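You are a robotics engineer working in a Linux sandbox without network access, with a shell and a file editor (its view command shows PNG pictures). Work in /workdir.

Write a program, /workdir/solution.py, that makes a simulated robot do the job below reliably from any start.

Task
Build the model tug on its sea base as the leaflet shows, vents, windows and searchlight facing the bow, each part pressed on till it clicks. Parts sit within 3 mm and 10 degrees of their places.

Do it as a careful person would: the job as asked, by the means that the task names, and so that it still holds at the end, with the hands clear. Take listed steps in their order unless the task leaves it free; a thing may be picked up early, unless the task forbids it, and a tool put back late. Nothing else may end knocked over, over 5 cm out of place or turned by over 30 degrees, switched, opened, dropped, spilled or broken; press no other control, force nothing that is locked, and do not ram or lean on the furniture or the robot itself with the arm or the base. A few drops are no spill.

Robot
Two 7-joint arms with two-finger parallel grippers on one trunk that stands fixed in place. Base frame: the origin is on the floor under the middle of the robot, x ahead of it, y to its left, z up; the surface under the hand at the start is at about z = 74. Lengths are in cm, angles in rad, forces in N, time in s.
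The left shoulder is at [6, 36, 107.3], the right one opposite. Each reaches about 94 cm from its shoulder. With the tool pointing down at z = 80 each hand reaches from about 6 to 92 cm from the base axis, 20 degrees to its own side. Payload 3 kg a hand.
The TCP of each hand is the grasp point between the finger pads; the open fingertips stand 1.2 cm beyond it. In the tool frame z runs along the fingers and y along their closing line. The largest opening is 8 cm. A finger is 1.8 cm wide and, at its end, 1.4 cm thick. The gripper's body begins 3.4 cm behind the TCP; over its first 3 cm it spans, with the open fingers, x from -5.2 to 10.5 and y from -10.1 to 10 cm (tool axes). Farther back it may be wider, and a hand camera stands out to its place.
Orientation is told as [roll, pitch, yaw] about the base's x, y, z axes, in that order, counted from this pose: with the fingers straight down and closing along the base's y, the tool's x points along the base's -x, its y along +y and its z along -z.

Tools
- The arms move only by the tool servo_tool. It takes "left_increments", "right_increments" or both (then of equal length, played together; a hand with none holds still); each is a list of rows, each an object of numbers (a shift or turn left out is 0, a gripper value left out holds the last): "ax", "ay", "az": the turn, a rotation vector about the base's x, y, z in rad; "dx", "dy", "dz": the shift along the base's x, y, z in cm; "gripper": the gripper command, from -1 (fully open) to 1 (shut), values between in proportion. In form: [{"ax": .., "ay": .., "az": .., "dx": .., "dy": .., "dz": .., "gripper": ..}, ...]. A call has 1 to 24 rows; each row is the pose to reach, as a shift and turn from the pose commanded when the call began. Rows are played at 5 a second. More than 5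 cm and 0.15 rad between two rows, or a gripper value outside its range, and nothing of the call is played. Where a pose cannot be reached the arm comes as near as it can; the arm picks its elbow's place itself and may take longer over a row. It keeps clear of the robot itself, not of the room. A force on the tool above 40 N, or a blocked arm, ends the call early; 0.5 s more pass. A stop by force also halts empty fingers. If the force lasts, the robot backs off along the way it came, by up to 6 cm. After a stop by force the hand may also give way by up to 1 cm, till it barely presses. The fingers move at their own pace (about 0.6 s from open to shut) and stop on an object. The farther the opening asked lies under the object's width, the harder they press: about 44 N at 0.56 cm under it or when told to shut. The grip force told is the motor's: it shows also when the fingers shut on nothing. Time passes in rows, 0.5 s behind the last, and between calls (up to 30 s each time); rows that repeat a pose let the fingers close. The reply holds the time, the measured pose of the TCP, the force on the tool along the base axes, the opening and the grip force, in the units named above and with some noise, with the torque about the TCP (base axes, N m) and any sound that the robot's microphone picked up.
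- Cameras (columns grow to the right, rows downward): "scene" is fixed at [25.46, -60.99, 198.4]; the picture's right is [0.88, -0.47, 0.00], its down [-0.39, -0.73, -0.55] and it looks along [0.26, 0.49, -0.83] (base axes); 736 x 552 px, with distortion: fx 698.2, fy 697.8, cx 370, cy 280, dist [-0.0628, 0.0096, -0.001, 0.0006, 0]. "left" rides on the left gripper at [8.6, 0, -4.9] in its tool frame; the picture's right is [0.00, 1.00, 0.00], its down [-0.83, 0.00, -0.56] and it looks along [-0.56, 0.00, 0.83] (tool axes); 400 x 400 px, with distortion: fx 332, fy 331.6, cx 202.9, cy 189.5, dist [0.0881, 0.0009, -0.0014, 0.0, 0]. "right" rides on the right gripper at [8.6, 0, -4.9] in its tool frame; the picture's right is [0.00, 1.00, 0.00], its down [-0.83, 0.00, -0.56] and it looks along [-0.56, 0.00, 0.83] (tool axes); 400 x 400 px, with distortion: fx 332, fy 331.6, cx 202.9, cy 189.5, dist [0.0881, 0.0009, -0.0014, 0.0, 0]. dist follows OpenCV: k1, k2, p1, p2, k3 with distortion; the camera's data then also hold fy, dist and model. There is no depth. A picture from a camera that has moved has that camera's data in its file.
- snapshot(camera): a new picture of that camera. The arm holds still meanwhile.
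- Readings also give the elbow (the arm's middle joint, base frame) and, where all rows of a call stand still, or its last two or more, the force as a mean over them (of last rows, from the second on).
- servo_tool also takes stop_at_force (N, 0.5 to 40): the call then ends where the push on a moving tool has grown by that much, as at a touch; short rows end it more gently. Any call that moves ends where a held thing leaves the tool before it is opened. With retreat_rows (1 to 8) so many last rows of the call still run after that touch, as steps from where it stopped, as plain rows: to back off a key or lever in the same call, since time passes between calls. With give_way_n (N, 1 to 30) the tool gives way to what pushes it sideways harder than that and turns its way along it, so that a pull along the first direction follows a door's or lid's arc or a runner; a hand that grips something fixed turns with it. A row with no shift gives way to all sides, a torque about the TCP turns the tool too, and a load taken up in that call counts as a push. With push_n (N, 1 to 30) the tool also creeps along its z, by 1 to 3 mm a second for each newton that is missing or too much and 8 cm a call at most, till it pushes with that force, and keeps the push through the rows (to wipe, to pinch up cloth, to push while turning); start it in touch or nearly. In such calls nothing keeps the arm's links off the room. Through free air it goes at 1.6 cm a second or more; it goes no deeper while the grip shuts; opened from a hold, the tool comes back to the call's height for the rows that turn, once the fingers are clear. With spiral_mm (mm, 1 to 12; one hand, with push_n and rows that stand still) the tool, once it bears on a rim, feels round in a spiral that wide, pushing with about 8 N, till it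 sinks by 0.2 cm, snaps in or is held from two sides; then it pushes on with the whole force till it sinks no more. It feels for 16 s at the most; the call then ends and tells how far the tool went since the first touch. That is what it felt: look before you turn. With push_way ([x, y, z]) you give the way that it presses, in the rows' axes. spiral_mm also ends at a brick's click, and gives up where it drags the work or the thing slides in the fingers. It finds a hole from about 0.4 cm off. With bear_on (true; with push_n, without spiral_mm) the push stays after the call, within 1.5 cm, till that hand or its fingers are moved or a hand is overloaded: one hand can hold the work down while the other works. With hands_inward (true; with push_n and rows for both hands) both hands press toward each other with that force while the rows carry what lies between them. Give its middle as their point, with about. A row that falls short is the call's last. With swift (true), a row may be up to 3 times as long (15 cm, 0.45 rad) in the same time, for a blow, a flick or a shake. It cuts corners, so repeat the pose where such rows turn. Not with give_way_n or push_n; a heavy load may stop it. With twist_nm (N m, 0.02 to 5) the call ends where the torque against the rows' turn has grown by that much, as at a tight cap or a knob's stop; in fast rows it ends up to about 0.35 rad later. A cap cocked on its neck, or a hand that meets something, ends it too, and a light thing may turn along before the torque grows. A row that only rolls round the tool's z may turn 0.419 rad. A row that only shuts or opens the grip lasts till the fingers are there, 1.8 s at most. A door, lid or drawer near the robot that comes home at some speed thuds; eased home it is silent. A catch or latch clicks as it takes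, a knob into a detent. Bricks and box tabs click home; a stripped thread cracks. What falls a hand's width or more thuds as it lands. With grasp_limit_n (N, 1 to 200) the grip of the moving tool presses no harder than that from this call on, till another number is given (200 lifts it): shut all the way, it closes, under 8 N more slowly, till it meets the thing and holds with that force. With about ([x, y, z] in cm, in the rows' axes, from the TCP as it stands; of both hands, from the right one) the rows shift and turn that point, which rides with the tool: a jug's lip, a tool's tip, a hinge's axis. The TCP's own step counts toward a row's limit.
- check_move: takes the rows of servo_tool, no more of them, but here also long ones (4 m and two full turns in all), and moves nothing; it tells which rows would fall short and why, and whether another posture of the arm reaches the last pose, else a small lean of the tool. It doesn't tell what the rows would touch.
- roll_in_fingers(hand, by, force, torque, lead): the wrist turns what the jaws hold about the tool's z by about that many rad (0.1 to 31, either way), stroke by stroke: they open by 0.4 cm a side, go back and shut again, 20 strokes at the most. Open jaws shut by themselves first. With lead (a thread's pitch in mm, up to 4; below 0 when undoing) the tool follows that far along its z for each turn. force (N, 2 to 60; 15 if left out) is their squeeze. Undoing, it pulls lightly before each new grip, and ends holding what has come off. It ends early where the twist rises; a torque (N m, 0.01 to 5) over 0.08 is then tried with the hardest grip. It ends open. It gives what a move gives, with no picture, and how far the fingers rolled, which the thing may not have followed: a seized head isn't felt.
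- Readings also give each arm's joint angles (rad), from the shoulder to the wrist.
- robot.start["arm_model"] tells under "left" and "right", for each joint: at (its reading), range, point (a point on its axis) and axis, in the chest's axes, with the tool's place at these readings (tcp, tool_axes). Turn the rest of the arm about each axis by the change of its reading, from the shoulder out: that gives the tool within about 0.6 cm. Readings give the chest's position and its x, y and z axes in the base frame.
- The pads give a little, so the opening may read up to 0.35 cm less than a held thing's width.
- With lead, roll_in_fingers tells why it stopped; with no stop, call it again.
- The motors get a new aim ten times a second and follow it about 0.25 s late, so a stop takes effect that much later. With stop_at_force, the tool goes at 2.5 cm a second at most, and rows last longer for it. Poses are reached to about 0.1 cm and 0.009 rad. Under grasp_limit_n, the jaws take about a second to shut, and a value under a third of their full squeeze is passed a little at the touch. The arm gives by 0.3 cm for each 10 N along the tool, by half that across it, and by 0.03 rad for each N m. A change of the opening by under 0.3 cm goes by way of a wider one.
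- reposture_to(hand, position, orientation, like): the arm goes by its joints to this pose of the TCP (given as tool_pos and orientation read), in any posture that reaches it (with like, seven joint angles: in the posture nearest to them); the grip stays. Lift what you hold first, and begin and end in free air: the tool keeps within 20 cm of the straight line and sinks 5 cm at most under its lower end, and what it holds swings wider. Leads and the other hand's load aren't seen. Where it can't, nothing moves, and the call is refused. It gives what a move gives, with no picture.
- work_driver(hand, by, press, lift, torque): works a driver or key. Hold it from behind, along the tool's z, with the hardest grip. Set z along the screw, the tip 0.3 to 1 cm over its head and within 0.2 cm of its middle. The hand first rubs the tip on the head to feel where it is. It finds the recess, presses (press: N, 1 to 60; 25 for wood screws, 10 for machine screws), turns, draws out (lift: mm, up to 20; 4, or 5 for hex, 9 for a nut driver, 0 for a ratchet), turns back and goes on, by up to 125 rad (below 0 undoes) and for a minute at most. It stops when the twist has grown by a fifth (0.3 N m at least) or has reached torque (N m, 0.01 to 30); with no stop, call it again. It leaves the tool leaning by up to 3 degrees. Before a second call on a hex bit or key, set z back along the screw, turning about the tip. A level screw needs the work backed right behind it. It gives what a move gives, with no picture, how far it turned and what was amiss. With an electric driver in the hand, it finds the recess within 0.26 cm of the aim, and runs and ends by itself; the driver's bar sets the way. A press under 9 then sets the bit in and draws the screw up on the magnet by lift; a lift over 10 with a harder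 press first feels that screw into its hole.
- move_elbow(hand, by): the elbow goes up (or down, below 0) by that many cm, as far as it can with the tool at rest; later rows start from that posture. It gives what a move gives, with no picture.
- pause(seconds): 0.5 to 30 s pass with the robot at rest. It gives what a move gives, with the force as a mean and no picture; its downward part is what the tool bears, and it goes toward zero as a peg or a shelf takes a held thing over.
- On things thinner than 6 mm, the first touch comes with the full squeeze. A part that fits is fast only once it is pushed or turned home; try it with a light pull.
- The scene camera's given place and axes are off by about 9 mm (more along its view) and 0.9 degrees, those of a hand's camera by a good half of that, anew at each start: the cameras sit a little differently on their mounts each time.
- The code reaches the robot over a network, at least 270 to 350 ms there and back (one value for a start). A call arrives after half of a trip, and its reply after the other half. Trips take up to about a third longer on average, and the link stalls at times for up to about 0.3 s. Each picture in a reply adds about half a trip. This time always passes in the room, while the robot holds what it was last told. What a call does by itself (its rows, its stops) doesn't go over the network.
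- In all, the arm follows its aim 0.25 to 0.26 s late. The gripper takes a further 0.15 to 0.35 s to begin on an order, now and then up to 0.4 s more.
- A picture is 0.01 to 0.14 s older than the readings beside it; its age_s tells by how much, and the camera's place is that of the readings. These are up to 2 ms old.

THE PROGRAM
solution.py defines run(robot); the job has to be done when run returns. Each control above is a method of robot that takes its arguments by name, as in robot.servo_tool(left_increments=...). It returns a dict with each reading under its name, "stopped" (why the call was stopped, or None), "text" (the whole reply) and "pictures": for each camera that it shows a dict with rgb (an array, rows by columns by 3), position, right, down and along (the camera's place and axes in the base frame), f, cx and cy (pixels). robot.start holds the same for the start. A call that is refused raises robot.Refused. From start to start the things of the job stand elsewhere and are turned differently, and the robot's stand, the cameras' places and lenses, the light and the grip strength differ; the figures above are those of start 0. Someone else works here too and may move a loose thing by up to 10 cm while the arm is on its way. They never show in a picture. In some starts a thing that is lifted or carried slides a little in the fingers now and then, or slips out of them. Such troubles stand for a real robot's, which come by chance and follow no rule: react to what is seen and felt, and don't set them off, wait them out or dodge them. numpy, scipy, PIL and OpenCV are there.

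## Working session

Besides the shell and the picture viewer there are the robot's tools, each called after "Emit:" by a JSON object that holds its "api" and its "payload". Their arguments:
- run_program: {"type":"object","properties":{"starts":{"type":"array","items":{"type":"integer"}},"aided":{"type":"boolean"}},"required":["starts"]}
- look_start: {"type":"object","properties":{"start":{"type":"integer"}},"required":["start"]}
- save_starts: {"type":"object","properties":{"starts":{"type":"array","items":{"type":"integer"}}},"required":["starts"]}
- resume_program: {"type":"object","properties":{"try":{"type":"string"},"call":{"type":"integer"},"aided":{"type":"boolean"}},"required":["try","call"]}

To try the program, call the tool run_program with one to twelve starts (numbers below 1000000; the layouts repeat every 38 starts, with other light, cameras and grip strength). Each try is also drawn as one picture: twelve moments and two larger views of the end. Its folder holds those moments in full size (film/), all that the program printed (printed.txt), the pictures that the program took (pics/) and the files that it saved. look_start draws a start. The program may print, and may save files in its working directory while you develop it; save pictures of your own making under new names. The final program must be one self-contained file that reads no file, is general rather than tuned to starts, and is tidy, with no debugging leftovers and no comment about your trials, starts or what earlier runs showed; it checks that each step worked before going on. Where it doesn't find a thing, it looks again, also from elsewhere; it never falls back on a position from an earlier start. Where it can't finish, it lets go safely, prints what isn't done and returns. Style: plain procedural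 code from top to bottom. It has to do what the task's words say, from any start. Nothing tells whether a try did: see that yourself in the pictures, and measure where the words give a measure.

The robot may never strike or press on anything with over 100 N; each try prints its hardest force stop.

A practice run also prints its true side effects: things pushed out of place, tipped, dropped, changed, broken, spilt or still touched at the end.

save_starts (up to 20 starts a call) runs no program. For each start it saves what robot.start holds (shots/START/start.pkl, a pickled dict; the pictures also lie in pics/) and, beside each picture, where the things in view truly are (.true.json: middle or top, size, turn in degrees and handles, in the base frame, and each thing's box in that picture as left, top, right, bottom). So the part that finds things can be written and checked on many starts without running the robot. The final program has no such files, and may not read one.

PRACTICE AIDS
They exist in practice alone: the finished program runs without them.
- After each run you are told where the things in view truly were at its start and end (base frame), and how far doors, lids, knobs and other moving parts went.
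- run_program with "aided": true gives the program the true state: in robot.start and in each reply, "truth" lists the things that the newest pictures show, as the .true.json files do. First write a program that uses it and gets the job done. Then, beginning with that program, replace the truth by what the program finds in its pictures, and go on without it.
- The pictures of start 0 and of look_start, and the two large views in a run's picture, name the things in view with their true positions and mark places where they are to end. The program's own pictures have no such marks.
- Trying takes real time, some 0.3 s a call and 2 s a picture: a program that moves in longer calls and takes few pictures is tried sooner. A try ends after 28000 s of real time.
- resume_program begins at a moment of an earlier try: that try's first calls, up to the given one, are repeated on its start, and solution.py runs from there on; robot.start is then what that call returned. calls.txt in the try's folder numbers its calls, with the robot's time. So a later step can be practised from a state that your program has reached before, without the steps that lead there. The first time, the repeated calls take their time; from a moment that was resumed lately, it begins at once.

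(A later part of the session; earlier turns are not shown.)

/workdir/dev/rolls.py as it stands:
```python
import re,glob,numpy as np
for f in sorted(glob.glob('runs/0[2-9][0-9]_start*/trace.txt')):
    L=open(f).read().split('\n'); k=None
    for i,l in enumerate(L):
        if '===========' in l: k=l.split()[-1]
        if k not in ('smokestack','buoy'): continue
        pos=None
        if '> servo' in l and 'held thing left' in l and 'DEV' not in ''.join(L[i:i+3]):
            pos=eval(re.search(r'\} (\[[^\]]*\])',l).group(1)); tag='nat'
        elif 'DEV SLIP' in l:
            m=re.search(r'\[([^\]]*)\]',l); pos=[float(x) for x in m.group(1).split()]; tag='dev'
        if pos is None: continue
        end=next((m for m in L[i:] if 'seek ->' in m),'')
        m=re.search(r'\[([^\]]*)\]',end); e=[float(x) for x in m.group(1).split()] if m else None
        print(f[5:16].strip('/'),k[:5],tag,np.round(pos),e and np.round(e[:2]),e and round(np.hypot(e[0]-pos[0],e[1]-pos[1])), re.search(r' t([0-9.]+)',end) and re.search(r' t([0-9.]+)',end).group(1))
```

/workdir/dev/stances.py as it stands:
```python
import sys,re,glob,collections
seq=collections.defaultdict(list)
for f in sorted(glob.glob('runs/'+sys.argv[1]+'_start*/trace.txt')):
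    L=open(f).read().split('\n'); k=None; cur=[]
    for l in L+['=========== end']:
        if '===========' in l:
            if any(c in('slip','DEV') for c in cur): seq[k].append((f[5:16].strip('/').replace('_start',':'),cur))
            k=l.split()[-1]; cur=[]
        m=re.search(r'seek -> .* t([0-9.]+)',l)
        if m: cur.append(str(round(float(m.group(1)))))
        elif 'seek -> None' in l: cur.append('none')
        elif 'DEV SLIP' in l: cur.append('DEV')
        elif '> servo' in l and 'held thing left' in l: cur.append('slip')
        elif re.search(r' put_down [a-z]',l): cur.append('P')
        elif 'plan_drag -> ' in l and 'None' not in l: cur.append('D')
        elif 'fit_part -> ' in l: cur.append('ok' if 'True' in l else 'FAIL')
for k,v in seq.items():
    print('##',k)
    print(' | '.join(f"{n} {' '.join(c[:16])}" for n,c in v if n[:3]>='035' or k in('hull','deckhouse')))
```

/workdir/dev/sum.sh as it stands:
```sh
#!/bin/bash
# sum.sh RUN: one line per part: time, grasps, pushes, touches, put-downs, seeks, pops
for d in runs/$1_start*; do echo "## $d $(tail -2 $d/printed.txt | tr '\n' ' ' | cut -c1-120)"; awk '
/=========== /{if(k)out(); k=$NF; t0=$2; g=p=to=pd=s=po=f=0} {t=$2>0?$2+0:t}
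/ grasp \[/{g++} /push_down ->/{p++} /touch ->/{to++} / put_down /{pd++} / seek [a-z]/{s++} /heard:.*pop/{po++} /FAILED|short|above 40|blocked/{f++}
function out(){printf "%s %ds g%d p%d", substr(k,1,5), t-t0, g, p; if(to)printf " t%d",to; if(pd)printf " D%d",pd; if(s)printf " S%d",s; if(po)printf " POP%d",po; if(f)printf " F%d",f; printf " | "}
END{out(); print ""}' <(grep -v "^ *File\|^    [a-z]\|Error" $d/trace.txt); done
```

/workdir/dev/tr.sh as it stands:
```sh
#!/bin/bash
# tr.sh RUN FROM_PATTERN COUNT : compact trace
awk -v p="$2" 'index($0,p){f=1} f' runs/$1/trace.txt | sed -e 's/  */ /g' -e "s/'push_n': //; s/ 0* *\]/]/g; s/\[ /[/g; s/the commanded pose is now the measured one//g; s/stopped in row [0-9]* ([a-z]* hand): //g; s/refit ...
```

Emit:
{"api": "run_program", "payload": {"starts": [49,50,51,52,53,54,55,56,57,58,59,60], "aided": true}}

```text
start 49: the program ran to its end; ended at 1258 s after 491 calls; force stops 0; side effects: none; picture: runs/043_start49/film.png
truly, at the start (base frame, cm): model sea base middle [62.2, 3.0, 75.6], turned -90.0 degrees; model hull middle [77.2, 3.4, 76.0], turned 92.0 degrees; deckhouse middle [72.7, 28.6, 75.5], turned -15.0 degrees; wheelhouse middle [47.2, 12.6, 75.5], turned -38.0 degrees; wheelhouse roof middle [49.6, 27.1, 75.1], turned 46.0 degrees; cowl vent middle [66.5, -33.3, 75.9], turned 147.0 degrees; cowl vent middle [48.6, 7.7, 75.9], turned 135.0 degrees; model smokestack middle [78.8, -13.3, 76.9], turned 119.0 degrees; lifeboat middle [49.5, -5.9, 74.6], turned -24.0 degrees; model winch middle [61.7, -18.3, 75.0], turned 103.0 degrees; model mast middle [57.4, -24.4, 78.8], turned 33.0 degrees; model buoy middle [56.6, 24.9, 75.9], turned -73.0 degrees; small green-based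 valve middle [64.1, -39.1, 77.5], turned -110.0 degrees; black-based power valve middle [70.1, -39.1, 79.6], turned -125.0 degrees; pointer knob middle [56.2, -40.0, 75.0], turned -55.0 degrees; baffle ring middle [59.0, 51.0, 74.8], turned -90.0 degrees
truly, at the end (base frame, cm): model sea base middle [62.1, 2.8, 75.6], turned -90.0 degrees; model hull middle [63.3, 2.8, 78.4], turned -90.0 degrees; deckhouse middle [63.3, 2.8, 81.0], turned -91.0 degrees; wheelhouse middle [63.3, -2.2, 83.2], turned -90.0 degrees; wheelhouse roof middle [63.3, -2.2, 85.4], turned -90.0 degrees; cowl vent middle [62.3, 5.0, 83.6], turned -89.0 degrees; cowl vent middle [64.4, 5.0, 83.6], turned -89.0 degrees; model smokestack middle [63.3, 1.8, 84.6], turned -179.0 degrees; lifeboat middle [63.3, 7.9, 82.3], turned -90.0 degrees; model winch middle [63.3, 12.6, 80.5], turned 89.0 degrees; model mast middle [63.3, -6.3, 84.3], turned -90.0 degrees; model buoy middle [57.8, -6.4, 78.3], turned -89.0 degrees; red speaker capsule middle [48.8, 50.0, 74.8], turned -90.0 degrees; pointer knob middle [56.2, -46.6, 75.0], turned -115.0 degrees; pointer knob middle [56.2, -40.0, 75.0], turned -55.0 degrees; pilot lens middle [56.2, -52.8, 75.1], turned 90.0 degrees
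heard 12 snap 1 pop

start 50: the program ran to its end; ended at 1873 s after 692 calls; force stops 0; side effects: none; picture: runs/043_start50/film.png
truly, at the start (base frame, cm): model sea base middle [48.8, 3.2, 75.6], turned -7.0 degrees; model hull middle [76.2, 5.0, 76.0], turned -89.0 degrees; deckhouse middle [82.8, 37.5, 75.5], turned -169.0 degrees; wheelhouse middle [64.8, 44.5, 75.5], turned 144.0 degrees; wheelhouse roof middle [60.1, 32.2, 75.1], turned -2.0 degrees; cowl vent middle [69.2, -21.5, 75.9], turned -30.0 degrees; cowl vent middle [43.9, -27.5, 75.9], turned -52.0 degrees; model smokestack middle [59.5, -21.1, 76.9], turned -92.0 degrees; lifeboat middle [50.2, -23.6, 74.6], turned -102.0 degrees; model winch middle [69.8, 8.4, 75.0], turned 144.0 degrees; model mast middle [66.2, -11.1, 78.8], turned -88.0 degrees; model buoy middle [69.6, 34.0, 75.9], turned 113.0 degrees; black-based power valve middle [70.1, -34.1, 79.6], turned -125.0 degrees; small green-based valve middle [64.1, -34.1, 77.5], turned -110.0 degrees; black-based power valve middle [76.5, -34.1, 79.6], turned -65.0 degrees; pointer knob middle [56.2, -35.0, 75.0], turned -55.0 degrees
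truly, at the end (base frame, cm): model sea base middle [48.8, 3.2, 75.6], turned -7.0 degrees; model hull middle [49.0, 4.4, 78.4], turned -7.0 degrees; deckhouse middle [49.0, 4.4, 81.0], turned -7.0 degrees; wheelhouse middle [53.9, 3.7, 83.2], turned -8.0 degrees; wheelhouse roof middle [53.9, 3.7, 85.4], turned -7.0 degrees; cowl vent middle [46.9, 5.7, 83.6], turned -6.0 degrees; cowl vent middle [46.7, 3.6, 83.6], turned -7.0 degrees; model smokestack middle [50.0, 4.2, 84.6], turned -98.0 degrees; model mast middle [58.0, 3.3, 84.3], turned 174.0 degrees; model buoy middle [57.5, -2.2, 78.3], turned 84.0 degrees; red speaker capsule middle [48.8, 55.0, 74.8], turned -90.0 degrees; pointer knob middle [56.2, -41.6, 75.0], turned -115.0 degrees; pilot lens middle [56.2, -47.8, 75.1], turned 90.0 degrees; pointer knob middle [56.2, -35.0, 75.0], turned -55.0 degrees; small green-based valve middle [64.1, -46.9, 77.5], turned -85.0 degrees; small green-based valve middle [64.1, -40.5, 77.5], turned -60.0 degrees
heard 11 snap 0 pop

start 51: the program ran to its end; ended at 948 s after 351 calls; force stops 0; side effects: none; picture: runs/043_start51/film.png
truly, at the start (base frame, cm): model sea base middle [54.7, 5.3, 75.6], turned -164.0 degrees; model hull middle [77.5, 3.0, 76.0], turned -88.0 degrees; deckhouse middle [57.6, 34.8, 75.5], turned -28.0 degrees; wheelhouse middle [75.9, 23.5, 75.5], turned -23.0 degrees; wheelhouse roof middle [51.2, 22.4, 75.1], turned 30.0 degrees; cowl vent middle [58.3, -25.5, 75.9], turned -170.0 degrees; cowl vent middle [69.0, -19.1, 75.9], turned 14.0 degrees; model smokestack middle [54.0, -14.6, 76.9], turned -29.0 degrees; lifeboat middle [69.8, -9.7, 74.6], turned 84.0 degrees; model winch middle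 [56.7, -21.2, 75.0], turned 60.0 degrees; model mast middle [80.1, -25.3, 78.8], turned 85.0 degrees; model buoy middle [86.5, 32.4, 75.9], turned 111.0 degrees; small green-based valve middle [64.1, -39.1, 77.5], turned -110.0 degrees; black-based power valve middle [70.1, -39.1, 79.6], turned -125.0 degrees; pointer knob middle [56.2, -40.0, 75.0], turned -55.0 degrees; black-based power valve middle [76.5, -39.1, 79.6], turned -65.0 degrees
truly, at the end (base frame, cm): model sea base middle [54.7, 5.3, 75.6], turned -164.0 degrees; model hull middle [55.0, 4.1, 78.4], turned -164.0 degrees; deckhouse middle [55.0, 4.1, 81.0], turned -164.0 degrees; wheelhouse middle [50.2, 2.7, 83.2], turned -164.0 degrees; wheelhouse roof middle [50.2, 2.7, 85.4], turned -164.0 degrees; cowl vent middle [56.8, 5.7, 83.6], turned -164.0 degrees; cowl vent middle [57.4, 3.7, 83.6], turned -170.0 degrees; model smokestack middle [54.1, 3.8, 84.6], turned 16.0 degrees; lifeboat middle [59.9, 5.5, 82.3], turned 17.0 degrees; model winch middle [64.4, 6.9, 80.5], turned -163.0 degrees; model mast middle [46.3, 1.5, 84.3], turned 18.0 degrees; model buoy middle [44.6, 6.8, 78.3], turned 106.0 degrees; red speaker capsule middle [48.8, 50.0, 74.8], turned -90.0 degrees; radio module middle [48.5, 58.5, 74.6], turned -110.0 degrees; pointer knob middle [56.2, -46.6, 75.0], turned -115.0 degrees; pointer knob middle [56.2, -40.0, 75.0], turned -55.0 degrees
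heard 12 snap 1 pop

start 52: the program ran to its end; ended at 2301 s after 890 calls; force stops 0; side effects: none; picture: runs/043_start52/film.png
truly, at the start (base frame, cm): model sea base middle [58.1, 14.6, 75.6], turned -9.0 degrees; model hull middle [81.9, 19.7, 76.0], turned -94.0 degrees; deckhouse middle [88.9, 43.7, 75.5], turned -118.0 degrees; wheelhouse middle [65.3, 33.5, 75.5], turned 120.0 degrees; wheelhouse roof middle [77.0, 39.5, 75.1], turned -6.0 degrees; cowl vent middle [65.2, -20.8, 75.9], turned 74.0 degrees; cowl vent middle [64.1, -3.3, 75.9], turned 148.0 degrees; model smokestack middle [57.0, -21.8, 76.9], turned -23.0 degrees; lifeboat middle [65.9, -13.9, 74.6], turned 15.0 degrees; model winch middle [78.0, -4.2, 75.0], turned 94.0 degrees; model mast middle [73.4, -12.5, 78.8], turned -62.0 degrees; model buoy middle [64.3, 28.0, 75.9], turned -155.0 degrees; small green-based valve middle [69.1, -29.1, 77.5], turned -110.0 degrees; pointer knob middle [61.2, -30.0, 75.0], turned -55.0 degrees; black-based power valve middle [75.1, -29.1, 79.6], turned -125.0 degrees; red speaker capsule middle [53.8, 60.0, 74.8], turned -90.0 degrees
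truly, at the end (base frame, cm): model sea base middle [58.1, 14.6, 75.6], turned -9.0 degrees; model hull middle [58.3, 15.8, 78.4], turned -9.0 degrees; deckhouse middle [58.3, 15.8, 81.0], turned -8.0 degrees; wheelhouse middle [63.3, 15.1, 83.2], turned -9.0 degrees; wheelhouse roof middle [58.0, -10.2, 74.8], turned -90.0 degrees; cowl vent middle [56.3, 17.1, 83.6], turned -8.0 degrees; cowl vent middle [56.0, 15.1, 83.6], turned -9.0 degrees; model smokestack middle [59.3, 15.6, 84.6], turned 171.0 degrees; lifeboat middle [53.3, 16.5, 82.3], turned -8.0 degrees; model winch middle [78.0, -4.2, 75.0], turned 94.0 degrees; model mast middle [73.4, -12.5, 78.8], turned -62.0 degrees; model buoy middle [55.8, 28.7, 75.9], turned 80.0 degrees; black-based power valve middle [81.5, -29.1, 79.6], turned -65.0 degrees; drilled wooden block middle [75.6, -35.5, 75.2], turned -90.0 degrees; red speaker capsule middle [53.8, 60.0, 74.8], turned -90.0 degrees; radio module middle [53.5, 68.5, 74.6], turned -110.0 degrees
CRASH
heard 8 snap 1 pop

start 53: the program ran to its end; ended at 1884 s after 738 calls; force stops 0; side effects: none; picture: runs/043_start53/film.png
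truly, at the start (base frame, cm): model sea base middle [62.2, 12.4, 75.6], turned -94.0 degrees; model hull middle [78.4, 10.6, 76.0], turned -90.0 degrees; deckhouse middle [45.7, 30.1, 75.5], turned -104.0 degrees; wheelhouse middle [64.8, 36.1, 75.5], turned -114.0 degrees; wheelhouse roof middle [48.1, 8.1, 75.1], turned 71.0 degrees; cowl vent middle [79.4, -18.7, 75.9], turned 178.0 degrees; cowl vent middle [73.9, -8.2, 75.9], turned 46.0 degrees; model smokestack middle [55.7, -15.8, 76.9], turned 86.0 degrees; lifeboat middle [56.0, -23.7, 74.6], turned 24.0 degrees; model winch middle [67.5, -17.7, 75.0], turned -123.0 degrees; model mast middle [86.3, -19.5, 78.8], turned -55.0 degrees; model buoy middle [76.3, 33.4, 75.9], turned -69.0 degrees; black-based power valve middle [70.1, -34.1, 79.6], turned -125.0 degrees; black-based power valve middle [76.5, -34.1, 79.6], turned -65.0 degrees; baffle ring middle [59.0, 56.0, 74.8], turned -90.0 degrees; red speaker capsule middle [48.8, 55.0, 74.8], turned -90.0 degrees
truly, at the end (base frame, cm): model sea base middle [62.1, 12.4, 75.6], turned -94.0 degrees; model hull middle [63.3, 12.3, 78.4], turned -94.0 degrees; deckhouse middle [63.3, 12.3, 81.0], turned -94.0 degrees; wheelhouse middle [63.0, 7.3, 83.2], turned -94.0 degrees; wheelhouse roof middle [63.0, 7.3, 85.4], turned -93.0 degrees; cowl vent middle [62.4, 14.6, 83.6], turned -94.0 degrees; cowl vent middle [64.5, 14.4, 83.6], turned -94.0 degrees; model smokestack middle [63.2, 11.3, 84.6], turned 86.0 degrees; lifeboat middle [63.6, 17.4, 82.3], turned 86.0 degrees; model winch middle [63.9, 22.1, 80.5], turned -93.0 degrees; model mast middle [62.7, 3.2, 84.3], turned -95.0 degrees; model buoy middle [57.2, 3.5, 78.3], turned -96.0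 degrees; red speaker capsule middle [48.8, 55.0, 74.8], turned -90.0 degrees; pointer knob middle [56.2, -41.6, 75.0], turned -115.0 degrees; pilot lens middle [56.2, -47.8, 75.1], turned 90.0 degrees; pointer knob middle [56.2, -35.0, 75.0], turned -55.0 degrees
heard 13 snap 2 pop

start 54: the program ran to its end; ended at 1701 s after 641 calls; force stops 0; side effects: none; picture: runs/043_start54/film.png
truly, at the start (base frame, cm): model sea base middle [62.3, 7.4, 75.6], turned -84.0 degrees; model hull middle [78.5, 7.7, 76.0], turned -87.0 degrees; deckhouse middle [78.2, 39.3, 75.5], turned 119.0 degrees; wheelhouse middle [77.7, 25.1, 75.5], turned -42.0 degrees; wheelhouse roof middle [56.7, 33.8, 75.1], turned 104.0 degrees; cowl vent middle [66.2, -18.8, 75.9], turned 155.0 degrees; cowl vent middle [68.6, -27.1, 75.9], turned -130.0 degrees; model smokestack middle [44.0, -13.0, 76.9], turned 71.0 degrees; lifeboat middle [54.8, -21.2, 74.6], turned -54.0 degrees; model winch middle [48.6, 11.7, 75.0], turned 64.0 degrees; model mast middle [58.8, -14.6, 78.8], turned 20.0 degrees; model buoy middle [68.2, 33.9, 75.9], turned -142.0 degrees; small green-based valve middle [64.1, -34.1, 77.5], turned -110.0 degrees; black-based power valve middle [70.1, -34.1, 79.6], turned -125.0 degrees; pointer knob middle [56.2, -35.0, 75.0], turned -55.0 degrees; small green-based valve middle [64.1, -40.5, 77.5], turned -60.0 degrees
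truly, at the end (base frame, cm): model sea base middle [64.7, 7.6, 75.6], turned -85.0 degrees; model hull middle [65.9, 7.7, 78.4], turned -85.0 degrees; deckhouse middle [65.9, 7.7, 81.0], turned -85.0 degrees; wheelhouse middle [66.3, 2.7, 83.2], turned -85.0 degrees; wheelhouse roof middle [66.3, 2.7, 85.4], turned -84.0 degrees; cowl vent middle [66.7, 10.0, 83.6], turned -83.0 degrees; cowl vent middle [64.6, 9.8, 83.6], turned -88.0 degrees; model smokestack middle [66.0, 6.7, 84.6], turned 4.0 degrees; lifeboat middle [65.4, 12.8, 82.3], turned -85.0 degrees; model winch middle [64.9, 17.5, 80.5], turned 97.0 degrees; model mast middle [66.7, -1.4, 84.3], turned -85.0 degrees; model buoy middle [61.3, -2.0, 78.3], turned 95.0 degrees; pointer knob middle [56.2, -41.6, 75.0], turned -115.0 degrees; pilot lens middle [56.2, -47.8, 75.1], turned 90.0 degrees; pointer knob middle [56.2, -35.0, 75.0], turned -55.0 degrees; small green-based valve middle [64.1, -46.9, 77.5], turned -85.0 degrees
heard 12 snap 1 pop

start 55: the program ran to its end; ended at 1329 s after 518 calls; force stops 1, the hardest at 40 N; side effects: none; picture: runs/043_start55/film.png
truly, at the start (base frame, cm): model sea base middle [52.5, 8.2, 75.6], turned 19.0 degrees; model hull middle [80.1, 12.3, 76.0], turned 107.0 degrees; deckhouse middle [76.5, 34.7, 75.5], turned -85.0 degrees; wheelhouse middle [66.2, 32.8, 75.5], turned 154.0 degrees; wheelhouse roof middle [87.1, 37.9, 75.1], turned -144.0 degrees; cowl vent middle [71.6, -14.2, 75.9], turned 109.0 degrees; cowl vent middle [48.1, -12.5, 75.9], turned -117.0 degrees; model smokestack middle [80.3, -15.7, 76.9], turned 45.0 degrees; lifeboat middle [79.2, -9.1, 74.6], turned 6.0 degrees; model winch middle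 [52.9, -24.3, 75.0], turned 166.0 degrees; model mast middle [59.6, -11.2, 78.8], turned -24.0 degrees; model buoy middle [62.0, 25.5, 75.9], turned -179.0 degrees; small green-based valve middle [69.1, -34.1, 77.5], turned -110.0 degrees; black-based power valve middle [75.1, -34.1, 79.6], turned -125.0 degrees; pointer knob middle [61.2, -35.0, 75.0], turned -55.0 degrees; small green-based valve middle [69.1, -40.5, 77.5], turned -60.0 degrees
truly, at the end (base frame, cm): model sea base middle [52.3, 8.2, 75.6], turned 19.0 degrees; model hull middle [51.9, 9.3, 78.4], turned 19.0 degrees; deckhouse middle [51.9, 9.3, 81.0], turned 19.0 degrees; wheelhouse middle [56.6, 10.9, 83.2], turned 19.0 degrees; wheelhouse roof middle [56.6, 10.9, 85.4], turned 19.0 degrees; cowl vent middle [49.4, 9.6, 83.6], turned 18.0 degrees; cowl vent middle [50.1, 7.6, 83.6], turned 21.0 degrees; model smokestack middle [52.8, 9.6, 84.6], turned -70.0 degrees; lifeboat middle [47.0, 7.6, 82.3], turned 19.0 degrees; model winch middle [42.6, 6.1, 80.5], turned -161.0 degrees; model mast middle [60.4, 12.3, 84.3], turned -162.0 degrees; model buoy middle [62.4, 7.1, 78.3], turned -72.0 degrees; red speaker capsule middle [53.8, 55.0, 74.8], turned -90.0 degrees; pointer knob middle [61.2, -41.6, 75.0], turned -115.0 degrees; pilot lens middle [61.2, -47.8, 75.1], turned 90.0 degrees; pointer knob middle [61.2, -35.0, 75.0], turned -55.0 degrees
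heard 13 snap 2 pop

start 56: the program ran to its end; ended at 1450 s after 574 calls; force stops 1, the hardest at 40 N; side effects: none; picture: runs/043_start56/film.png
truly, at the start (base frame, cm): model sea base middle [51.8, 12.7, 75.6], turned 79.0 degrees; model hull middle [77.6, 13.5, 76.0], turned -84.0 degrees; deckhouse middle [77.2, 41.9, 75.5], turned 114.0 degrees; wheelhouse middle [67.0, 37.3, 75.5], turned -121.0 degrees; wheelhouse roof middle [67.8, 21.0, 75.1], turned -127.0 degrees; cowl vent middle [64.0, -15.8, 75.9], turned -107.0 degrees; cowl vent middle [74.7, -19.8, 75.9], turned -155.0 degrees; model smokestack middle [67.3, 9.0, 76.9], turned -48.0 degrees; lifeboat middle [71.9, -4.6, 74.6], turned 151.0 degrees; model winch middle [64.7, -10.7, 75.0], turned 121.0 degrees; model mast middle [49.6, -14.2, 78.8], turned -141.0 degrees; model buoy middle [71.9, 29.9, 75.9], turned 168.0 degrees; black-based power valve middle [70.1, -29.1, 79.6], turned -125.0 degrees; small green-based valve middle [64.1, -29.1, 77.5], turned -110.0 degrees; black-based power valve middle [76.5, -29.1, 79.6], turned -65.0 degrees; small green-based valve middle [64.1, -35.5, 77.5], turned -60.0 degrees
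truly, at the end (base frame, cm): model sea base middle [51.7, 12.7, 75.6], turned 79.0 degrees; model hull middle [50.5, 12.9, 78.4], turned 79.0 degrees; deckhouse middle [50.5, 12.9, 81.0], turned 79.0 degrees; wheelhouse middle [51.5, 17.8, 83.2], turned 79.0 degrees; wheelhouse roof middle [51.5, 17.8, 85.4], turned 79.0 degrees; cowl vent middle [49.1, 11.0, 83.6], turned 81.0 degrees; cowl vent middle [51.2, 10.6, 83.6], turned 79.0 degrees; model smokestack middle [50.7, 13.9, 84.6], turned -12.0 degrees; lifeboat middle [49.6, 7.9, 82.3], turned -101.0 degrees; model winch middle [48.7, 3.3, 80.5], turned 79.0 degrees; model mast middle [52.3, 21.9, 84.3], turned 80.0 degrees; model buoy middle [57.7, 20.9, 78.3], turned -9.0 degrees; pilot lens middle [56.2, -42.8, 75.1], turned 90.0 degrees; red speaker capsule middle [48.8, 60.0, 74.8], turned -90.0 degrees; pointer knob middle [56.2, -36.6, 75.0], turned -115.0 degrees; pointer knob middle [56.2, -30.0, 75.0], turned -55.0 degrees
heard 12 snap 1 pop

start 57: the program ran to its end; ended at 824 s after 326 calls; force stops 0; side effects: none; picture: runs/043_start57/film.png
truly, at the start (base frame, cm): model sea base middle [56.8, 7.4, 75.6], turned -171.0 degrees; model hull middle [81.4, 1.1, 76.0], turned -87.0 degrees; deckhouse middle [71.1, 37.5, 75.5], turned 63.0 degrees; wheelhouse middle [62.2, 24.5, 75.5], turned 162.0 degrees; wheelhouse roof middle [47.5, 35.0, 75.1], turned -7.0 degrees; cowl vent middle [65.7, -10.5, 75.9], turned 143.0 degrees; cowl vent middle [85.0, -26.9, 75.9], turned 114.0 degrees; model smokestack middle [81.0, -23.9, 76.9], turned -180.0 degrees; lifeboat middle [59.0, -7.4, 74.6], turned -41.0 degrees; model winch middle [71.7, -20.8, 75.0],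 turned -117.0 degrees; model mast middle [47.9, -19.5, 78.8], turned 38.0 degrees; model buoy middle [79.4, 22.5, 75.9], turned 62.0 degrees; black-based power valve middle [75.1, -39.1, 79.6], turned -125.0 degrees; small green-based valve middle [69.1, -39.1, 77.5], turned -110.0 degrees; pointer knob middle [61.2, -40.0, 75.0], turned -55.0 degrees; black-based power valve middle [81.5, -39.1, 79.6], turned -65.0 degrees
truly, at the end (base frame, cm): model sea base middle [56.7, 7.4, 75.6], turned -171.0 degrees; model hull middle [56.9, 6.2, 78.4], turned -171.0 degrees; deckhouse middle [56.9, 6.2, 81.0], turned -171.0 degrees; wheelhouse middle [52.0, 5.4, 83.2], turned -171.0 degrees; wheelhouse roof middle [52.0, 5.4, 85.4], turned -170.0 degrees; cowl vent middle [59.3, 5.5, 83.6], turned -173.0 degrees; cowl vent middle [58.9, 7.6, 83.6], turned -170.0 degrees; model smokestack middle [55.9, 6.0, 84.6], turned 9.0 degrees; lifeboat middle [62.0, 7.0, 82.3], turned -171.0 degrees; model winch middle [66.6, 7.8, 80.5], turned 9.0 degrees; model mast middle [48.0, 4.7, 84.3], turned 9.0 degrees; model buoy middle [47.0, 10.2, 78.3], turned 9.0 degrees; red speaker capsule middle [53.8, 50.0, 74.8], turned -90.0 degrees; radio module middle [53.5, 58.5, 74.6], turned -110.0 degrees; pointer knob middle [61.2, -46.6, 75.0], turned -115.0 degrees; pointer knob middle [61.2, -40.0, 75.0], turned -55.0 degrees
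heard 11 snap 0 pop

start 58: the program ran to its end; ended at 2027 s after 800 calls; force stops 0; side effects: none; picture: runs/043_start58/film.png
truly, at the start (base frame, cm): model sea base middle [58.9, -1.7, 75.6], turned 176.0 degrees; model hull middle [87.4, 3.6, 76.0], turned -94.0 degrees; deckhouse middle [85.5, 29.8, 75.5], turned 54.0 degrees; wheelhouse middle [66.1, 11.4, 75.5], turned 36.0 degrees; wheelhouse roof middle [64.7, 23.2, 75.1], turned 92.0 degrees; cowl vent middle [79.0, 5.3, 75.9], turned 116.0 degrees; cowl vent middle [69.2, -20.3, 75.9], turned 97.0 degrees; model smokestack middle [61.8, -29.6, 76.9], turned -56.0 degrees; lifeboat middle [61.8, -20.7, 74.6], turned 14.0 degrees; model winch middle [73.3, -27.0, 75.0], turned 78.0 degrees; model mast middle [82.4, -23.5, 78.8], turned -175.0 degrees; model buoy middle [59.2, 13.6, 75.9], turned -90.0 degrees; pointer knob middle [66.2, -40.0, 75.0], turned -55.0 degrees; small green-based valve middle [74.1, -39.1, 77.5], turned -110.0 degrees; pointer knob middle [66.2, -46.6, 75.0], turned -115.0 degrees; small green-based valve middle [74.1, -45.5, 77.5], turned -60.0 degrees
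truly, at the end (base frame, cm): model sea base middle [58.8, -1.8, 75.6], turned 176.0 degrees; model hull middle [58.7, -3.0, 78.4], turned 176.0 degrees; deckhouse middle [58.7, -3.0, 81.0], turned 176.0 degrees; wheelhouse middle [53.7, -2.7, 83.2], turned 176.0 degrees; wheelhouse roof middle [53.7, -2.7, 85.4], turned 176.0 degrees; cowl vent middle [60.9, -4.2, 83.6], turned 175.0 degrees; cowl vent middle [61.0, -2.1, 83.6], turned -178.0 degrees; model smokestack middle [57.7, -2.9, 84.6], turned 87.0 degrees; lifeboat middle [63.8, -3.3, 82.3], turned 177.0 degrees; model winch middle [68.5, -3.6, 80.5], turned 176.0 degrees; model mast middle [49.7, -2.4, 84.3], turned 177.0 degrees; model buoy middle [96.1, -23.3, 74.9], turned -32.0 degrees; pointer knob middle [66.2, -46.6, 75.0], turned -115.0 degrees; pointer knob middle [66.2, -40.0, 75.0], turned -55.0 degrees; pilot lens middle [66.2, -52.8, 75.1], turned 90.0 degrees; baffle ring middle [69.0, 51.0, 74.8], turned -90.0 degrees
FAILED buoy
Not done: buoy
heard 10 snap 0 pop

start 59: the program ran to its end; ended at 1108 s after 447 calls; force stops 0; side effects: none; picture: runs/043_start59/film.png
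truly, at the start (base frame, cm): model sea base middle [64.9, 8.6, 75.6], turned -90.0 degrees; model hull middle [77.5, 8.0, 76.0], turned -88.0 degrees; deckhouse middle [64.3, 42.8, 75.5], turned 137.0 degrees; wheelhouse middle [39.8, 29.9, 75.5], turned -124.0 degrees; wheelhouse roof middle [38.9, 16.5, 75.1], turned -93.0 degrees; cowl vent middle [52.2, -24.1, 75.9], turned -180.0 degrees; cowl vent middle [58.9, -23.4, 75.9], turned -120.0 degrees; model smokestack middle [75.4, -15.9, 76.9], turned 27.0 degrees; lifeboat middle [67.4, -22.5, 74.6], turned -31.0 degrees; model winch middle [46.4, 9.2, 75.0], turned 96.0 degrees; model mast middle [46.1, -8.4, 78.8], turned 144.0 degrees; model buoy middle [80.8, 36.7, 75.9], turned -98.0 degrees; baffle ring middle [59.0, 56.0, 74.8], turned -90.0 degrees; red speaker capsule middle [48.8, 55.0, 74.8], turned -90.0 degrees; ear pad middle [71.5, 56.5, 75.3], turned -90.0 degrees; small green-based valve middle [64.1, -34.1, 77.5], turned -110.0 degrees
truly, at the end (base frame, cm): model sea base middle [64.9, 8.6, 75.6], turned -90.0 degrees; model hull middle [66.1, 8.6, 78.4], turned -90.0 degrees; deckhouse middle [66.1, 8.6, 81.0], turned -91.0 degrees; wheelhouse middle [66.0, 3.6, 83.2], turned -91.0 degrees; wheelhouse roof middle [66.0, 3.6, 85.4], turned -90.0 degrees; cowl vent middle [65.0, 10.8, 83.6], turned -89.0 degrees; cowl vent middle [67.1, 10.8, 83.6], turned -91.0 degrees; model smokestack middle [66.1, 7.6, 84.6], turned -1.0 degrees; lifeboat middle [66.1, 13.7, 82.3], turned 89.0 degrees; model winch middle [66.1, 18.4, 80.5], turned 90.0 degrees; model mast middle [66.0, -0.5, 84.3], turned -90.0 degrees; model buoy middle [60.5, -0.6, 78.3], turned -91.0 degrees; red speaker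 capsule middle [48.8, 55.0, 74.8], turned -90.0 degrees; pointer knob middle [56.2, -41.6, 75.0], turned -115.0 degrees; pilot lens middle [56.2, -47.8, 75.1], turned 90.0 degrees; pointer knob middle [56.2, -35.0, 75.0], turned -55.0 degrees
heard 11 snap 0 pop

start 60: the program ran to its end; ended at 1730 s after 704 calls; force stops 0; side effects: none; picture: runs/043_start60/film.png
truly, at the start (base frame, cm): model sea base middle [61.2, -7.2, 75.6], turned -91.0 degrees; model hull middle [78.7, -7.1, 76.0], turned -87.0 degrees; deckhouse middle [75.8, 20.6, 75.5], turned -130.0 degrees; wheelhouse middle [43.4, 5.1, 75.5], turned -162.0 degrees; wheelhouse roof middle [56.9, 24.3, 75.1], turned 81.0 degrees; cowl vent middle [66.1, -32.4, 75.9], turned -99.0 degrees; cowl vent middle [72.4, -29.1, 75.9], turned -139.0 degrees; model smokestack middle [48.8, -40.2, 76.9], turned 93.0 degrees; lifeboat middle [57.7, -28.6, 74.6], turned 43.0 degrees; model winch middle [48.9, -3.6, 75.0], turned 119.0 degrees; model mast middle [76.3, -32.8, 78.8], turned 104.0 degrees; model buoy middle [66.7, 14.1, 75.9], turned 136.0 degrees; pointer knob middle [56.2, -50.0, 75.0], turned -55.0 degrees; small green-based valve middle [64.1, -49.1, 77.5], turned -110.0 degrees; black-based power valve middle [70.1, -49.1, 79.6], turned -125.0 degrees; small green-based valve middle [64.1, -55.5, 77.5], turned -60.0 degrees
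truly, at the end (base frame, cm): model sea base middle [61.2, -7.2, 75.6], turned -92.0 degrees; model hull middle [62.4, -7.2, 78.4], turned -92.0 degrees; deckhouse middle [62.4, -7.2, 81.0], turned -92.0 degrees; wheelhouse middle [62.2, -12.2, 83.2], turned -91.0 degrees; wheelhouse roof middle [62.2, -12.2, 85.4], turned -91.0 degrees; cowl vent middle [63.5, -5.1, 83.6], turned -92.0 degrees; cowl vent middle [61.4, -5.0, 83.6], turned -92.0 degrees; model smokestack middle [62.4, -8.2, 84.6], turned -1.0 degrees; lifeboat middle [62.6, -2.1, 82.3], turned 89.0 degrees; model winch middle [62.7, 2.6, 80.5], turned 89.0 degrees; model mast middle [62.1, -16.3, 84.3], turned 88.0 degrees; model buoy middle [26.3, 25.7, 75.2], turned -23.0 degrees; pointer knob middle [56.2, -50.0, 75.0], turned -55.0 degrees; baffle ring middle [59.0, 41.0, 74.8], turned -90.0 degrees; pointer knob middle [56.2, -56.6, 75.0], turned -115.0 degrees; small green-based valve middle [64.1, -49.1, 77.5], turned -110.0 degrees
FAILED buoy
Not done: buoy
heard 12 snap 2 pop
```

```bash
cd /workdir; cp -r src src_043; dev/sum.sh 043 | cut -c1-330; python3 dev/rolls.py | grep ^043
```

```text
## runs/043_start49 heard 12 snap 1 pop 
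hull 135s g2 p2 D1 | deckh 48s g1 p1 | vent 55s g1 p3 | vent 99s g2 p2 D1 | lifeb 46s g1 p1 | smoke 62s g1 p1 | wheel 40s g1 p1 | roof 172s g2 p1 t1 S1 POP1 F2 | mast 36s g1 p1 | winch 52s g1 p1 | buoy 338s g5 p3 D2 S2 F10 | 
## runs/043_start50 heard 11 snap 0 pop 
hull 132s g2 p1 S1 | deckh 139s g2 p1 S1 F2 | vent 49s g1 p1 | vent 40s g1 p1 | lifeb 205s g3 p2 D1 S2 F2 | smoke 397s g5 p4 D1 S3 F2 | wheel 102s g1 p5 t1 | roof 60s g1 p1 t1 | mast 52s g1 p0 F3 | winch 52s g1 p1 | buoy 459s g6 p5 D3 S3 F2 | 
## runs/043_start51 heard 12 snap 1 pop 
hull 172s g1 p1 t1 S1 F2 | deckh 46s g1 p1 | vent 58s g1 p1 | vent 41s g1 p1 | lifeb 40s g1 p1 | smoke 73s g1 p1 | wheel 98s g2 p1 S1 | roof 54s g1 p1 t1 POP1 | mast 50s g1 p1 | winch 42s g1 p1 | buoy 90s g1 p1 F2 | 
## runs/043_start52 CRASH heard 8 snap 1 pop 
hull 55s g1 p1 | deckh 220s g3 p1 D1 S2 F2 | vent 41s g1 p1 | vent 52s g1 p1 | lifeb 44s g1 p1 | smoke 245s g5 p2 D1 S2 F2 | wheel 84s g1 p3 t2 POP1 | roof 1390s g18 p14 D14 S15 F2 | 
## runs/043_start53 heard 13 snap 2 pop 
hull 119s g1 p2 S1 | deckh 38s g1 p1 | vent 962s g14 p4 D11 S12 F4 | vent 94s g2 p2 D1 | lifeb 49s g1 p2 POP1 | smoke 76s g1 p1 | wheel 54s g1 p1 | roof 122s g2 p3 t2 D1 POP1 | mast 55s g1 p3 | winch 62s g1 p3 t1 | buoy 72s g1 p1 F1 | 
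## runs/043_start54 heard 12 snap 1 pop 
hull 262s g2 p2 S2 POP1 F2 | deckh 126s g2 p2 D1 | vent 57s g1 p3 | vent 57s g1 p2 | lifeb 44s g1 p1 | smoke 69s g1 p1 | wheel 122s g2 p1 S1 F2 | roof 174s g2 p1 t1 D1 S1 F6 | mast 38s g1 p1 | winch 99s g2 p1 S1 F1 | buoy 469s g6 p4 D3 S3 F3 | 
## runs/043_start55 heard 13 snap 2 pop 
hull 101s g1 p3 t1 POP1 F1 | deckh 46s g1 p1 | vent 49s g1 p1 | vent 63s g1 p3 | lifeb 41s g1 p1 | smoke 82s g1 p1 | wheel 45s g1 p1 | roof 124s g2 p3 t2 D1 POP1 F1 | mast 409s g5 p6 D3 S4 F5 | winch 38s g1 p1 | buoy 154s g2 p2 D1 | 
## runs/043_start56 heard 12 snap 1 pop 
hull 111s g2 p2 D1 | deckh 43s g1 p1 | vent 82s g1 p5 | vent 50s g1 p1 | lifeb 41s g1 p1 | smoke 296s g5 p1 D1 S3 F2 | wheel 91s g1 p3 t2 POP1 | roof 140s g2 p1 t1 S1 F2 | mast 52s g1 p1 | winch 34s g1 p1 | buoy 332s g5 p3 D2 S3 F3 | 
## runs/043_start57 heard 11 snap 0 pop 
hull 136s g2 p1 S1 | deckh 58s g1 p1 | vent 41s g1 p1 | vent 42s g1 p1 | lifeb 36s g1 p1 | smoke 74s g1 p1 | wheel 41s g1 p1 | roof 59s g1 p1 t1 | mast 44s g1 p1 | winch 36s g1 p1 | buoy 80s g1 p1 | 
## runs/043_start58 Not done: buoy heard 10 snap 0 pop 
hull 140s g1 p2 S1 | deckh 51s g1 p1 | vent 42s g1 p1 | vent 66s g1 p3 | lifeb 183s g1 p15 | smoke 299s g5 p2 D1 S3 F2 | wheel 48s g1 p1 | roof 59s g1 p1 t1 | mast 234s g3 p1 D1 S2 F2 | winch 59s g1 p3 | buoy 662s g1 p0 S2 F2 | 
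## runs/043_start59 heard 11 snap 0 pop 
hull 186s g3 p1 S2 F1 | deckh 96s g2 p2 D1 | vent 41s g1 p1 | vent 48s g1 p1 | lifeb 44s g1 p1 | smoke 78s g1 p1 | wheel 83s g3 p1 | roof 70s g1 p1 t1 | mast 92s g2 p1 S1 F2 | winch 118s g2 p3 S1 F1 | buoy 71s g1 p1 | 
## runs/043_start60 Not done: buoy heard 12 snap 2 pop 
hull 112s g1 p2 S1 | deckh 48s g1 p1 | vent 42s g1 p1 | vent 214s g2 p7 t3 D1 S1 POP1 F2 | lifeb 439s g6 p6 t3 D2 S4 POP1 F2 | smoke 75s g1 p1 | wheel 38s g1 p1 | roof 135s g2 p1 t1 S1 F2 | mast 91s g2 p1 S1 F2 | winch 51s g1 p1 | buoy 301s g1 p0 S1 F2 | 
043_start49 buoy dev [57. 25. 89.] [59. 27.] 3 106.2
043_start50 smoke dev [55. -3. 93.] [ 55. -25.] 22 91.1
043_start50 buoy dev [60. 19. 78.] [59. 18.] 2 106.2
043_start51 buoy dev [66.  7. 86.] None None None
043_start52 smoke dev [ 59. -14.  89.] [ 59. -13.] 1 91.1
043_start53 buoy dev [60. 21. 93.] None None None
043_start54 buoy dev [64. 25. 90.] [65. 32.] 7 106.2
043_start56 smoke dev [66. 10. 86.] [65. 10.] 1 91.1
043_start56 buoy dev [66. 11. 84.] [80.  9.] 13 89.8
043_start58 smoke dev [ 62. -26.  90.] [ 61. -27.] 1 91.1
043_start58 buoy dev [67. -4. 87.] [ 95. -25.] 36 106.2
043_start60 buoy nat [61. 16. 88.] None None None
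```

```bash
cd /workdir && dev/tr.sh 043_start52 "== roof" 2000 400 | grep "seek ->\|seek \[\|grasp \[\|best_rel\|SLIP\|left the" | sed -e 's/\([0-9]\.[0-9]\)[0-9]/\1/g; s/^[0-9]* //' | cut -c1-130 | head -52
```

```text
911 grasp [76.9 39.5 74.] y-5.6 t0.0 left cost 0.4 w3.9 [76.9 39.5 75.5] y-6 l[1. 11.]
938 DEV SLIP roof [63.1 15.1 87.9] y-8 l[2. 11.] on base [4.9 1.2 13.9] w 0.0
1015 seek [71.4 8.6 76.3] y-152.0 t0.0 | err [0.0 0.0 0.0] y0.0 tilt 0
1015 grasp [71.4 8.6 76.3] y-152.0 t0.0 left cost 2.7 w3.9 [71.4 8.6 78.5] y27 l[2. 13.]
1047 grasp [71.4 8.6 76.3] y-151.8 t0.0 left cost 4.2 w3.9 [71.4 8.6 78.5] y-153 l[2. 13.]
1081 grasp [71.4 8.6 76.3] y-151.8 t0.0 left cost 4.7 w3.9 [71.4 8.6 78.5] y27 l[2. 13.]
1173 seek [74.9 9.4 76.3] y-73.1 t146.2 | err [-0.7 0.3 -1.0] y76.9 tilt 35
1173 grasp [74.9 9.4 76.3] y-73.1 t146.2 left cost 10.6 w3.8 [74.6 9.2 76.8] y-167 l[23. -18.]
1197 best_release cost 9.7 lean 50 fall 4.1 lands 90
1263 seek [56.1 -2.9 75.7] y-178.3 t149.1 | err [0.0 0.0 0.] y0.7 tilt 150
1263 grasp [56.1 -2.9 75.7] y-178.3 t149.1 right cost 6.7 w3.9 [55.6 -2.9 75.7] y2 l[1. -24.]
1283 best_release cost 5.4 lean 45 fall 0.0 lands 90
1338 seek [58.0 -9.8 75.7] y-91.4 t149.1 | err [0.0 0.0 0.] y-0.4 tilt 150
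1338 grasp [58.0 -9.8 75.7] y-91.4 t149.1 right cost 6.6 w3.9 [58.0 -10.2 75.7] y89 l[24. -1.]
1355 best_release cost 5.4 lean 45 fall 0.0 lands 90
1411 seek [59.1 -9.5 75.7] y-60.8 t149.1 | err [0.1 0.0 0.] y-0.8 tilt 150
1411 grasp [59.1 -9.5 75.7] y-60.8 t149.1 right cost 6.6 w3.9 [59.3 -9.9 75.7] y119 l[21. 12.]
1447 best_release cost 5.4 lean 45 fall 0.0 lands 90
1501 seek [58.0 -9.8 75.7] y-90.2 t149.1 | err [0.0 0.0 0.] y-0.2 tilt 150
1501 grasp [58.0 -9.8 75.7] y-90.2 t149.1 right cost 6.6 w3.9 [58.0 -10.3 75.7] y90 l[24. -0.]
1529 best_release cost 5.4 lean 45 fall 0.0 lands 90
1584 seek [58.2 -9.6 75.7] y-89.2 t149.1 | err [0.0 0.0 0.] y-0.2 tilt 150
1584 grasp [58.2 -9.6 75.7] y-89.2 t149.1 right cost 6.6 w3.9 [58.2 -10.1 75.7] y91 l[24. 0.]
1612 best_release cost 5.4 lean 45 fall 0.0 lands 90
1666 seek [58.1 -9.8 75.7] y-89.3 t149.1 | err [0.1 -0.0 0.] y-0.3 tilt 150
1666 grasp [58.1 -9.8 75.7] y-89.3 t149.1 right cost 6.6 w3.9 [58.1 -10.2 75.7] y91 l[24. 0.]
1694 best_release cost 5.4 lean 45 fall 0.0 lands 90
1748 seek [58.0 -9.6 75.7] y-89.7 t149.1 | err [0.0 0.0 0.] y-0.7 tilt 150
1748 grasp [58.0 -9.6 75.7] y-89.7 t149.1 right cost 6.6 w3.9 [58.0 -10.0 75.7] y90 l[24. 0.]
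1776 best_release cost 5.4 lean 45 fall 0.0 lands 90
1832 seek [59.1 -9.4 75.7] y-60.4 t149.1 | err [0.1 0.0 0.] y-0.4 tilt 150
1832 grasp [59.1 -9.4 75.7] y-60.4 t149.1 right cost 6.6 w3.9 [59.3 -9.8 75.7] y120 l[21. 12.]
1868 best_release cost 5.4 lean 45 fall 0.0 lands 90
1924 seek [57.9 -9.6 75.7] y-91.2 t149.1 | err [0.0 0.0 0.] y-1.2 tilt 150
1924 grasp [57.9 -9.6 75.7] y-91.2 t149.1 right cost 6.6 w3.9 [57.9 -10.0 75.7] y89 l[24. -1.]
1952 best_release cost 5.4 lean 45 fall 0.0 lands 90
2007 seek [58.3 -9.5 75.7] y-89.2 t149.1 | err [0.1 0.0 0.] y-0.2 tilt 150
2007 grasp [58.3 -9.5 75.7] y-89.2 t149.1 right cost 6.6 w3.9 [58.3 -10.0 75.7] y91 l[24. 0.]
2034 best_release cost 5.4 lean 45 fall 0.0 lands 90
2088 seek [58.0 -9.9 75.7] y-91.8 t149.1 | err [0.0 0.0 0.] y-0.8 tilt 150
2088 grasp [58.0 -9.9 75.7] y-91.8 t149.1 right cost 6.6 w3.9 [58.0 -10.4 75.7] y88 l[24. -1.]
2117 best_release cost 5.4 lean 45 fall 0.0 lands 90
2172 seek [58.0 -9.6 75.7] y-92.0 t149.1 | err [0.0 0.0 0.] y-1.0 tilt 150
2172 grasp [58.0 -9.6 75.7] y-92.0 t149.1 right cost 6.6 w3.9 [58.0 -10.1 75.7] y88 l[24. -1.]
2200 best_release cost 5.4 lean 45 fall 0.0 lands 90
2255 seek [58.0 -9.6 75.7] y-90.8 t149.1 | err [0.1 0.0 0.] y-0.8 tilt 150
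2255 grasp [58.0 -9.6 75.7] y-90.8 t149.1 right cost 6.6 w3.9 [58.0 -10.0 75.7] y89 l[24. -0.]
2283 best_release cost 5.4 lean 45 fall 0.0 lands 90
```

```bash
cd /workdir && dev/tr.sh 043_start53 "== vent" 2000 400 | grep "seek ->\|seek \[\|grasp \[\|best_rel\|SLIP\|left the" | sed -e 's/\([0-9]\.[0-9]\)[0-9]/\1/g; s/^[0-9]* //' | cut -c1-130 | head -44; python3 dev/stances.py 043 | cut -c1-250
```

```text
330 grasp [74.0 -8.2 74.] y42.4 t0.0 left cost 1.9 w1.2 [74.0 -8.2 76.0] y-48 l[-8. -7.]
356 DEV SLIP vent [65.2 12.7 87.6] y-173 l[0. 9.] on base [-0.5 3.0 13.6] w 0.0
437 seek [74.8 18.4 74.6] y-31.7 t90.0 | err [-0.0 0.0 -0.0] y-96.7 tilt 91
437 grasp [74.8 18.4 74.6] y-31.7 t90.0 left cost 16.3 w3.8 [74.0 16.6 75.5] y-39 l[8. 9.]
459 best_release cost 9.6 lean 10 fall 0.0 lands 90
521 seek [50.4 -7.4 74.6] y-81.8 t90.0 | err [0.0 0. -0.0] y-78.8 tilt 90
521 grasp [50.4 -7.4 74.6] y-81.8 t90.0 right cost 3.4 w1.4 [47.1 -7.5 75.7] y180 l[0. -38.]
540 best_release cost 2.8 lean 45 fall 2.2 lands 0
587 seek [47.8 -6.4 74.6] y92.3 t90.7 | err [0.0 0.0 -0.0] y0.3 tilt 91
587 grasp [47.8 -6.4 74.6] y92.3 t90.7 right cost 3.4 w1.5 [44.4 -6.4 75.7] y182 l[1. -38.]
606 best_release cost 2.9 lean 45 fall 2.2 lands 0
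652 seek [48.2 -3.4 74.6] y-80.1 t90.0 | err [0.0 -0.0 -0.0] y-96.1 tilt 91
652 grasp [48.2 -3.4 74.6] y-80.1 t90.0 right cost 3.5 w1.4 [44.8 -3.5 75.7] y182 l[1. -38.]
671 best_release cost 2.8 lean 45 fall 2.1 lands 0
718 seek [48.5 -8.0 74.6] y-92.2 t90.7 | err [0. 0.0 -0.0] y-0.2 tilt 91
718 grasp [48.5 -8.0 74.6] y-92.2 t90.7 right cost 3.4 w1.6 [45.1 -8.1 75.7] y179 l[-1. -38.]
737 best_release cost 2.9 lean 45 fall 2.2 lands 0
784 seek [47.2 -4.5 74.6] y99.0 t90.7 | err [0.0 0.0 -0.0] y0.0 tilt 91
784 grasp [47.2 -4.5 74.6] y99.0 t90.7 right cost 3.5 w1.5 [43.8 -4.9 75.7] y189 l[6. -38.]
803 best_release cost 2.9 lean 45 fall 2.2 lands 0
850 seek [49.9 -3.3 74.6] y-83.8 t90.0 | err [0.0 0.0 -0.0] y-96.8 tilt 91
850 grasp [49.9 -3.3 74.6] y-83.8 t90.0 right cost 3.5 w1.4 [46.6 -3.3 75.7] y179 l[-1. -38.]
869 best_release cost 2.7 lean 45 fall 2.1 lands 0
916 seek [48.6 -7.4 74.6] y177.6 t90.4 | err [0.0 0.0 -0.0] y1.6 tilt 91
916 grasp [48.6 -7.4 74.6] y177.6 t90.4 right cost 3.4 w1.4 [45.3 -7.4 75.7] y180 l[-0. -38.]
935 best_release cost 2.8 lean 45 fall 2.1 lands 0
984 seek [50.1 -7.9 74.6] y-100.4 t90.4 | err [0.0 0.0 -0.0] y-2.4 tilt 91
984 grasp [50.1 -7.9 74.6] y-100.4 t90.4 right cost 10.1 w1.4 [49.7 -10.9 75.5] y82 l[-12. 2.]
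1000 best_release cost 9.6 lean 10 fall 0.0 lands 90
1053 seek [50.6 -7.5 74.6] y177.8 t90.4 | err [0.0 0.0 -0.0] y-2.2 tilt 91
1053 grasp [50.6 -7.5 74.6] y177.8 t90.4 right cost 3.4 w1.4 [47.2 -7.5 75.7] y180 l[-0. -38.]
1073 best_release cost 2.9 lean 45 fall 2.2 lands 0
1122 seek [52.8 -9.0 74.6] y-39.2 t90.7 | err [-0.0 0.0 -0.0] y-0.2 tilt 91
1122 grasp [52.8 -9.0 74.6] y-39.2 t90.7 left cost 5.1 w1.5 [50.7 -11.8 75.6] y-129 l[39. -31.]
1161 grasp [52.8 -9.0 74.6] y-39.2 t90.7 left cost 7.1 w1.5 [50.7 -11.8 75.6] y-129 l[39. -31.]
1182 best_release cost 0.6 lean 30 fall 0.0 lands 0
1247 seek [48.5 -7.0 74.] y27.8 t0.0 | err [0.0 0.0 0.0] y-1.2 tilt 0
1247 grasp [48.5 -7.0 74.] y27.8 t0.0 left cost 1.3 w1.2 [48.5 -7.0 76.0] y-62 l[-10. -5.]
1292 grasp [79.5 -18.6 74.] y178.9 t0.0 right cost 5.8 w1.2 [79.5 -18.6 76.0] y-1 l[-0. -11.]
1324 best_release cost 0.1 lean 11 fall 0.0 lands 0
1350 grasp [48.4 -7.6 74.] y0.0 t0.0 right cost 1.1 w1.2 [48.4 -7.6 76.0] y90 l[11. 0.]
1386 grasp [56.0 -23.7 74.] y24.3 t0.0 right cost 2.4 w1.5 [56.0 -23.7 75.5] y24 l[5. -10.]
1435 grasp [55.7 -15.7 74.] y2.1 t0.0 right cost 1.7 w2.2 [55.7 -15.7 79.1] y92 l[-0. 0.]
1511 grasp [64.7 36.1 74.] y-113.6 t0.0 left cost 1.5 w3.3 [64.7 36.1 76.] y-114 l[29. -13.]
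## roof
043:49 DEV 0 ok | 043:52 DEV 0 D 146 P 149 P 149 P 149 P 149 P 149 P 149 | 043:54 P slip 0 ok | 043:56 DEV 0 ok | 043:60 DEV 0 ok
## buoy
043:49 DEV 106 P 0 P ok | 043:50 P DEV 106 P 106 P 0 ok | 043:51 DEV ok | 043:53 DEV ok | 043:54 DEV 106 P 106 P 0 P ok | 043:56 DEV 90 P 106 P 0 ok | 043:58 DEV 106 none FAIL | 043:60 slip none FAIL
## deckhouse
043:50 DEV 0 ok | 043:52 DEV 177 P 0 ok
## lifeboat
043:50 DEV 85 P 0 ok | 043:60 DEV 86 P 85 85 P 0 ok
## smokestack
043:50 DEV 91 91 P 0 ok | 043:52 DEV 91 P 0 ok | 043:56 DEV 91 91 P 0 ok | 043:58 DEV 91 91 P 0 ok
## mast
043:50 DEV ok | 043:55 DEV 104 P 82 P 82 P 0 ok | 043:58 DEV 111 P 0 ok | 043:59 DEV 0 ok | 043:60 DEV 0 ok
## hull
043:51 DEV 0 ok | 043:54 D 0 DEV 0 ok | 043:59 0 slip 0 ok
## vent
043:53 DEV 90 P 90 P 91 P 90 P 91 P 91 P 90 P 90
## wheelhouse
043:54 slip 0 ok
## winch
043:54 DEV 0 ok | 043:59 slip 0 ok
```

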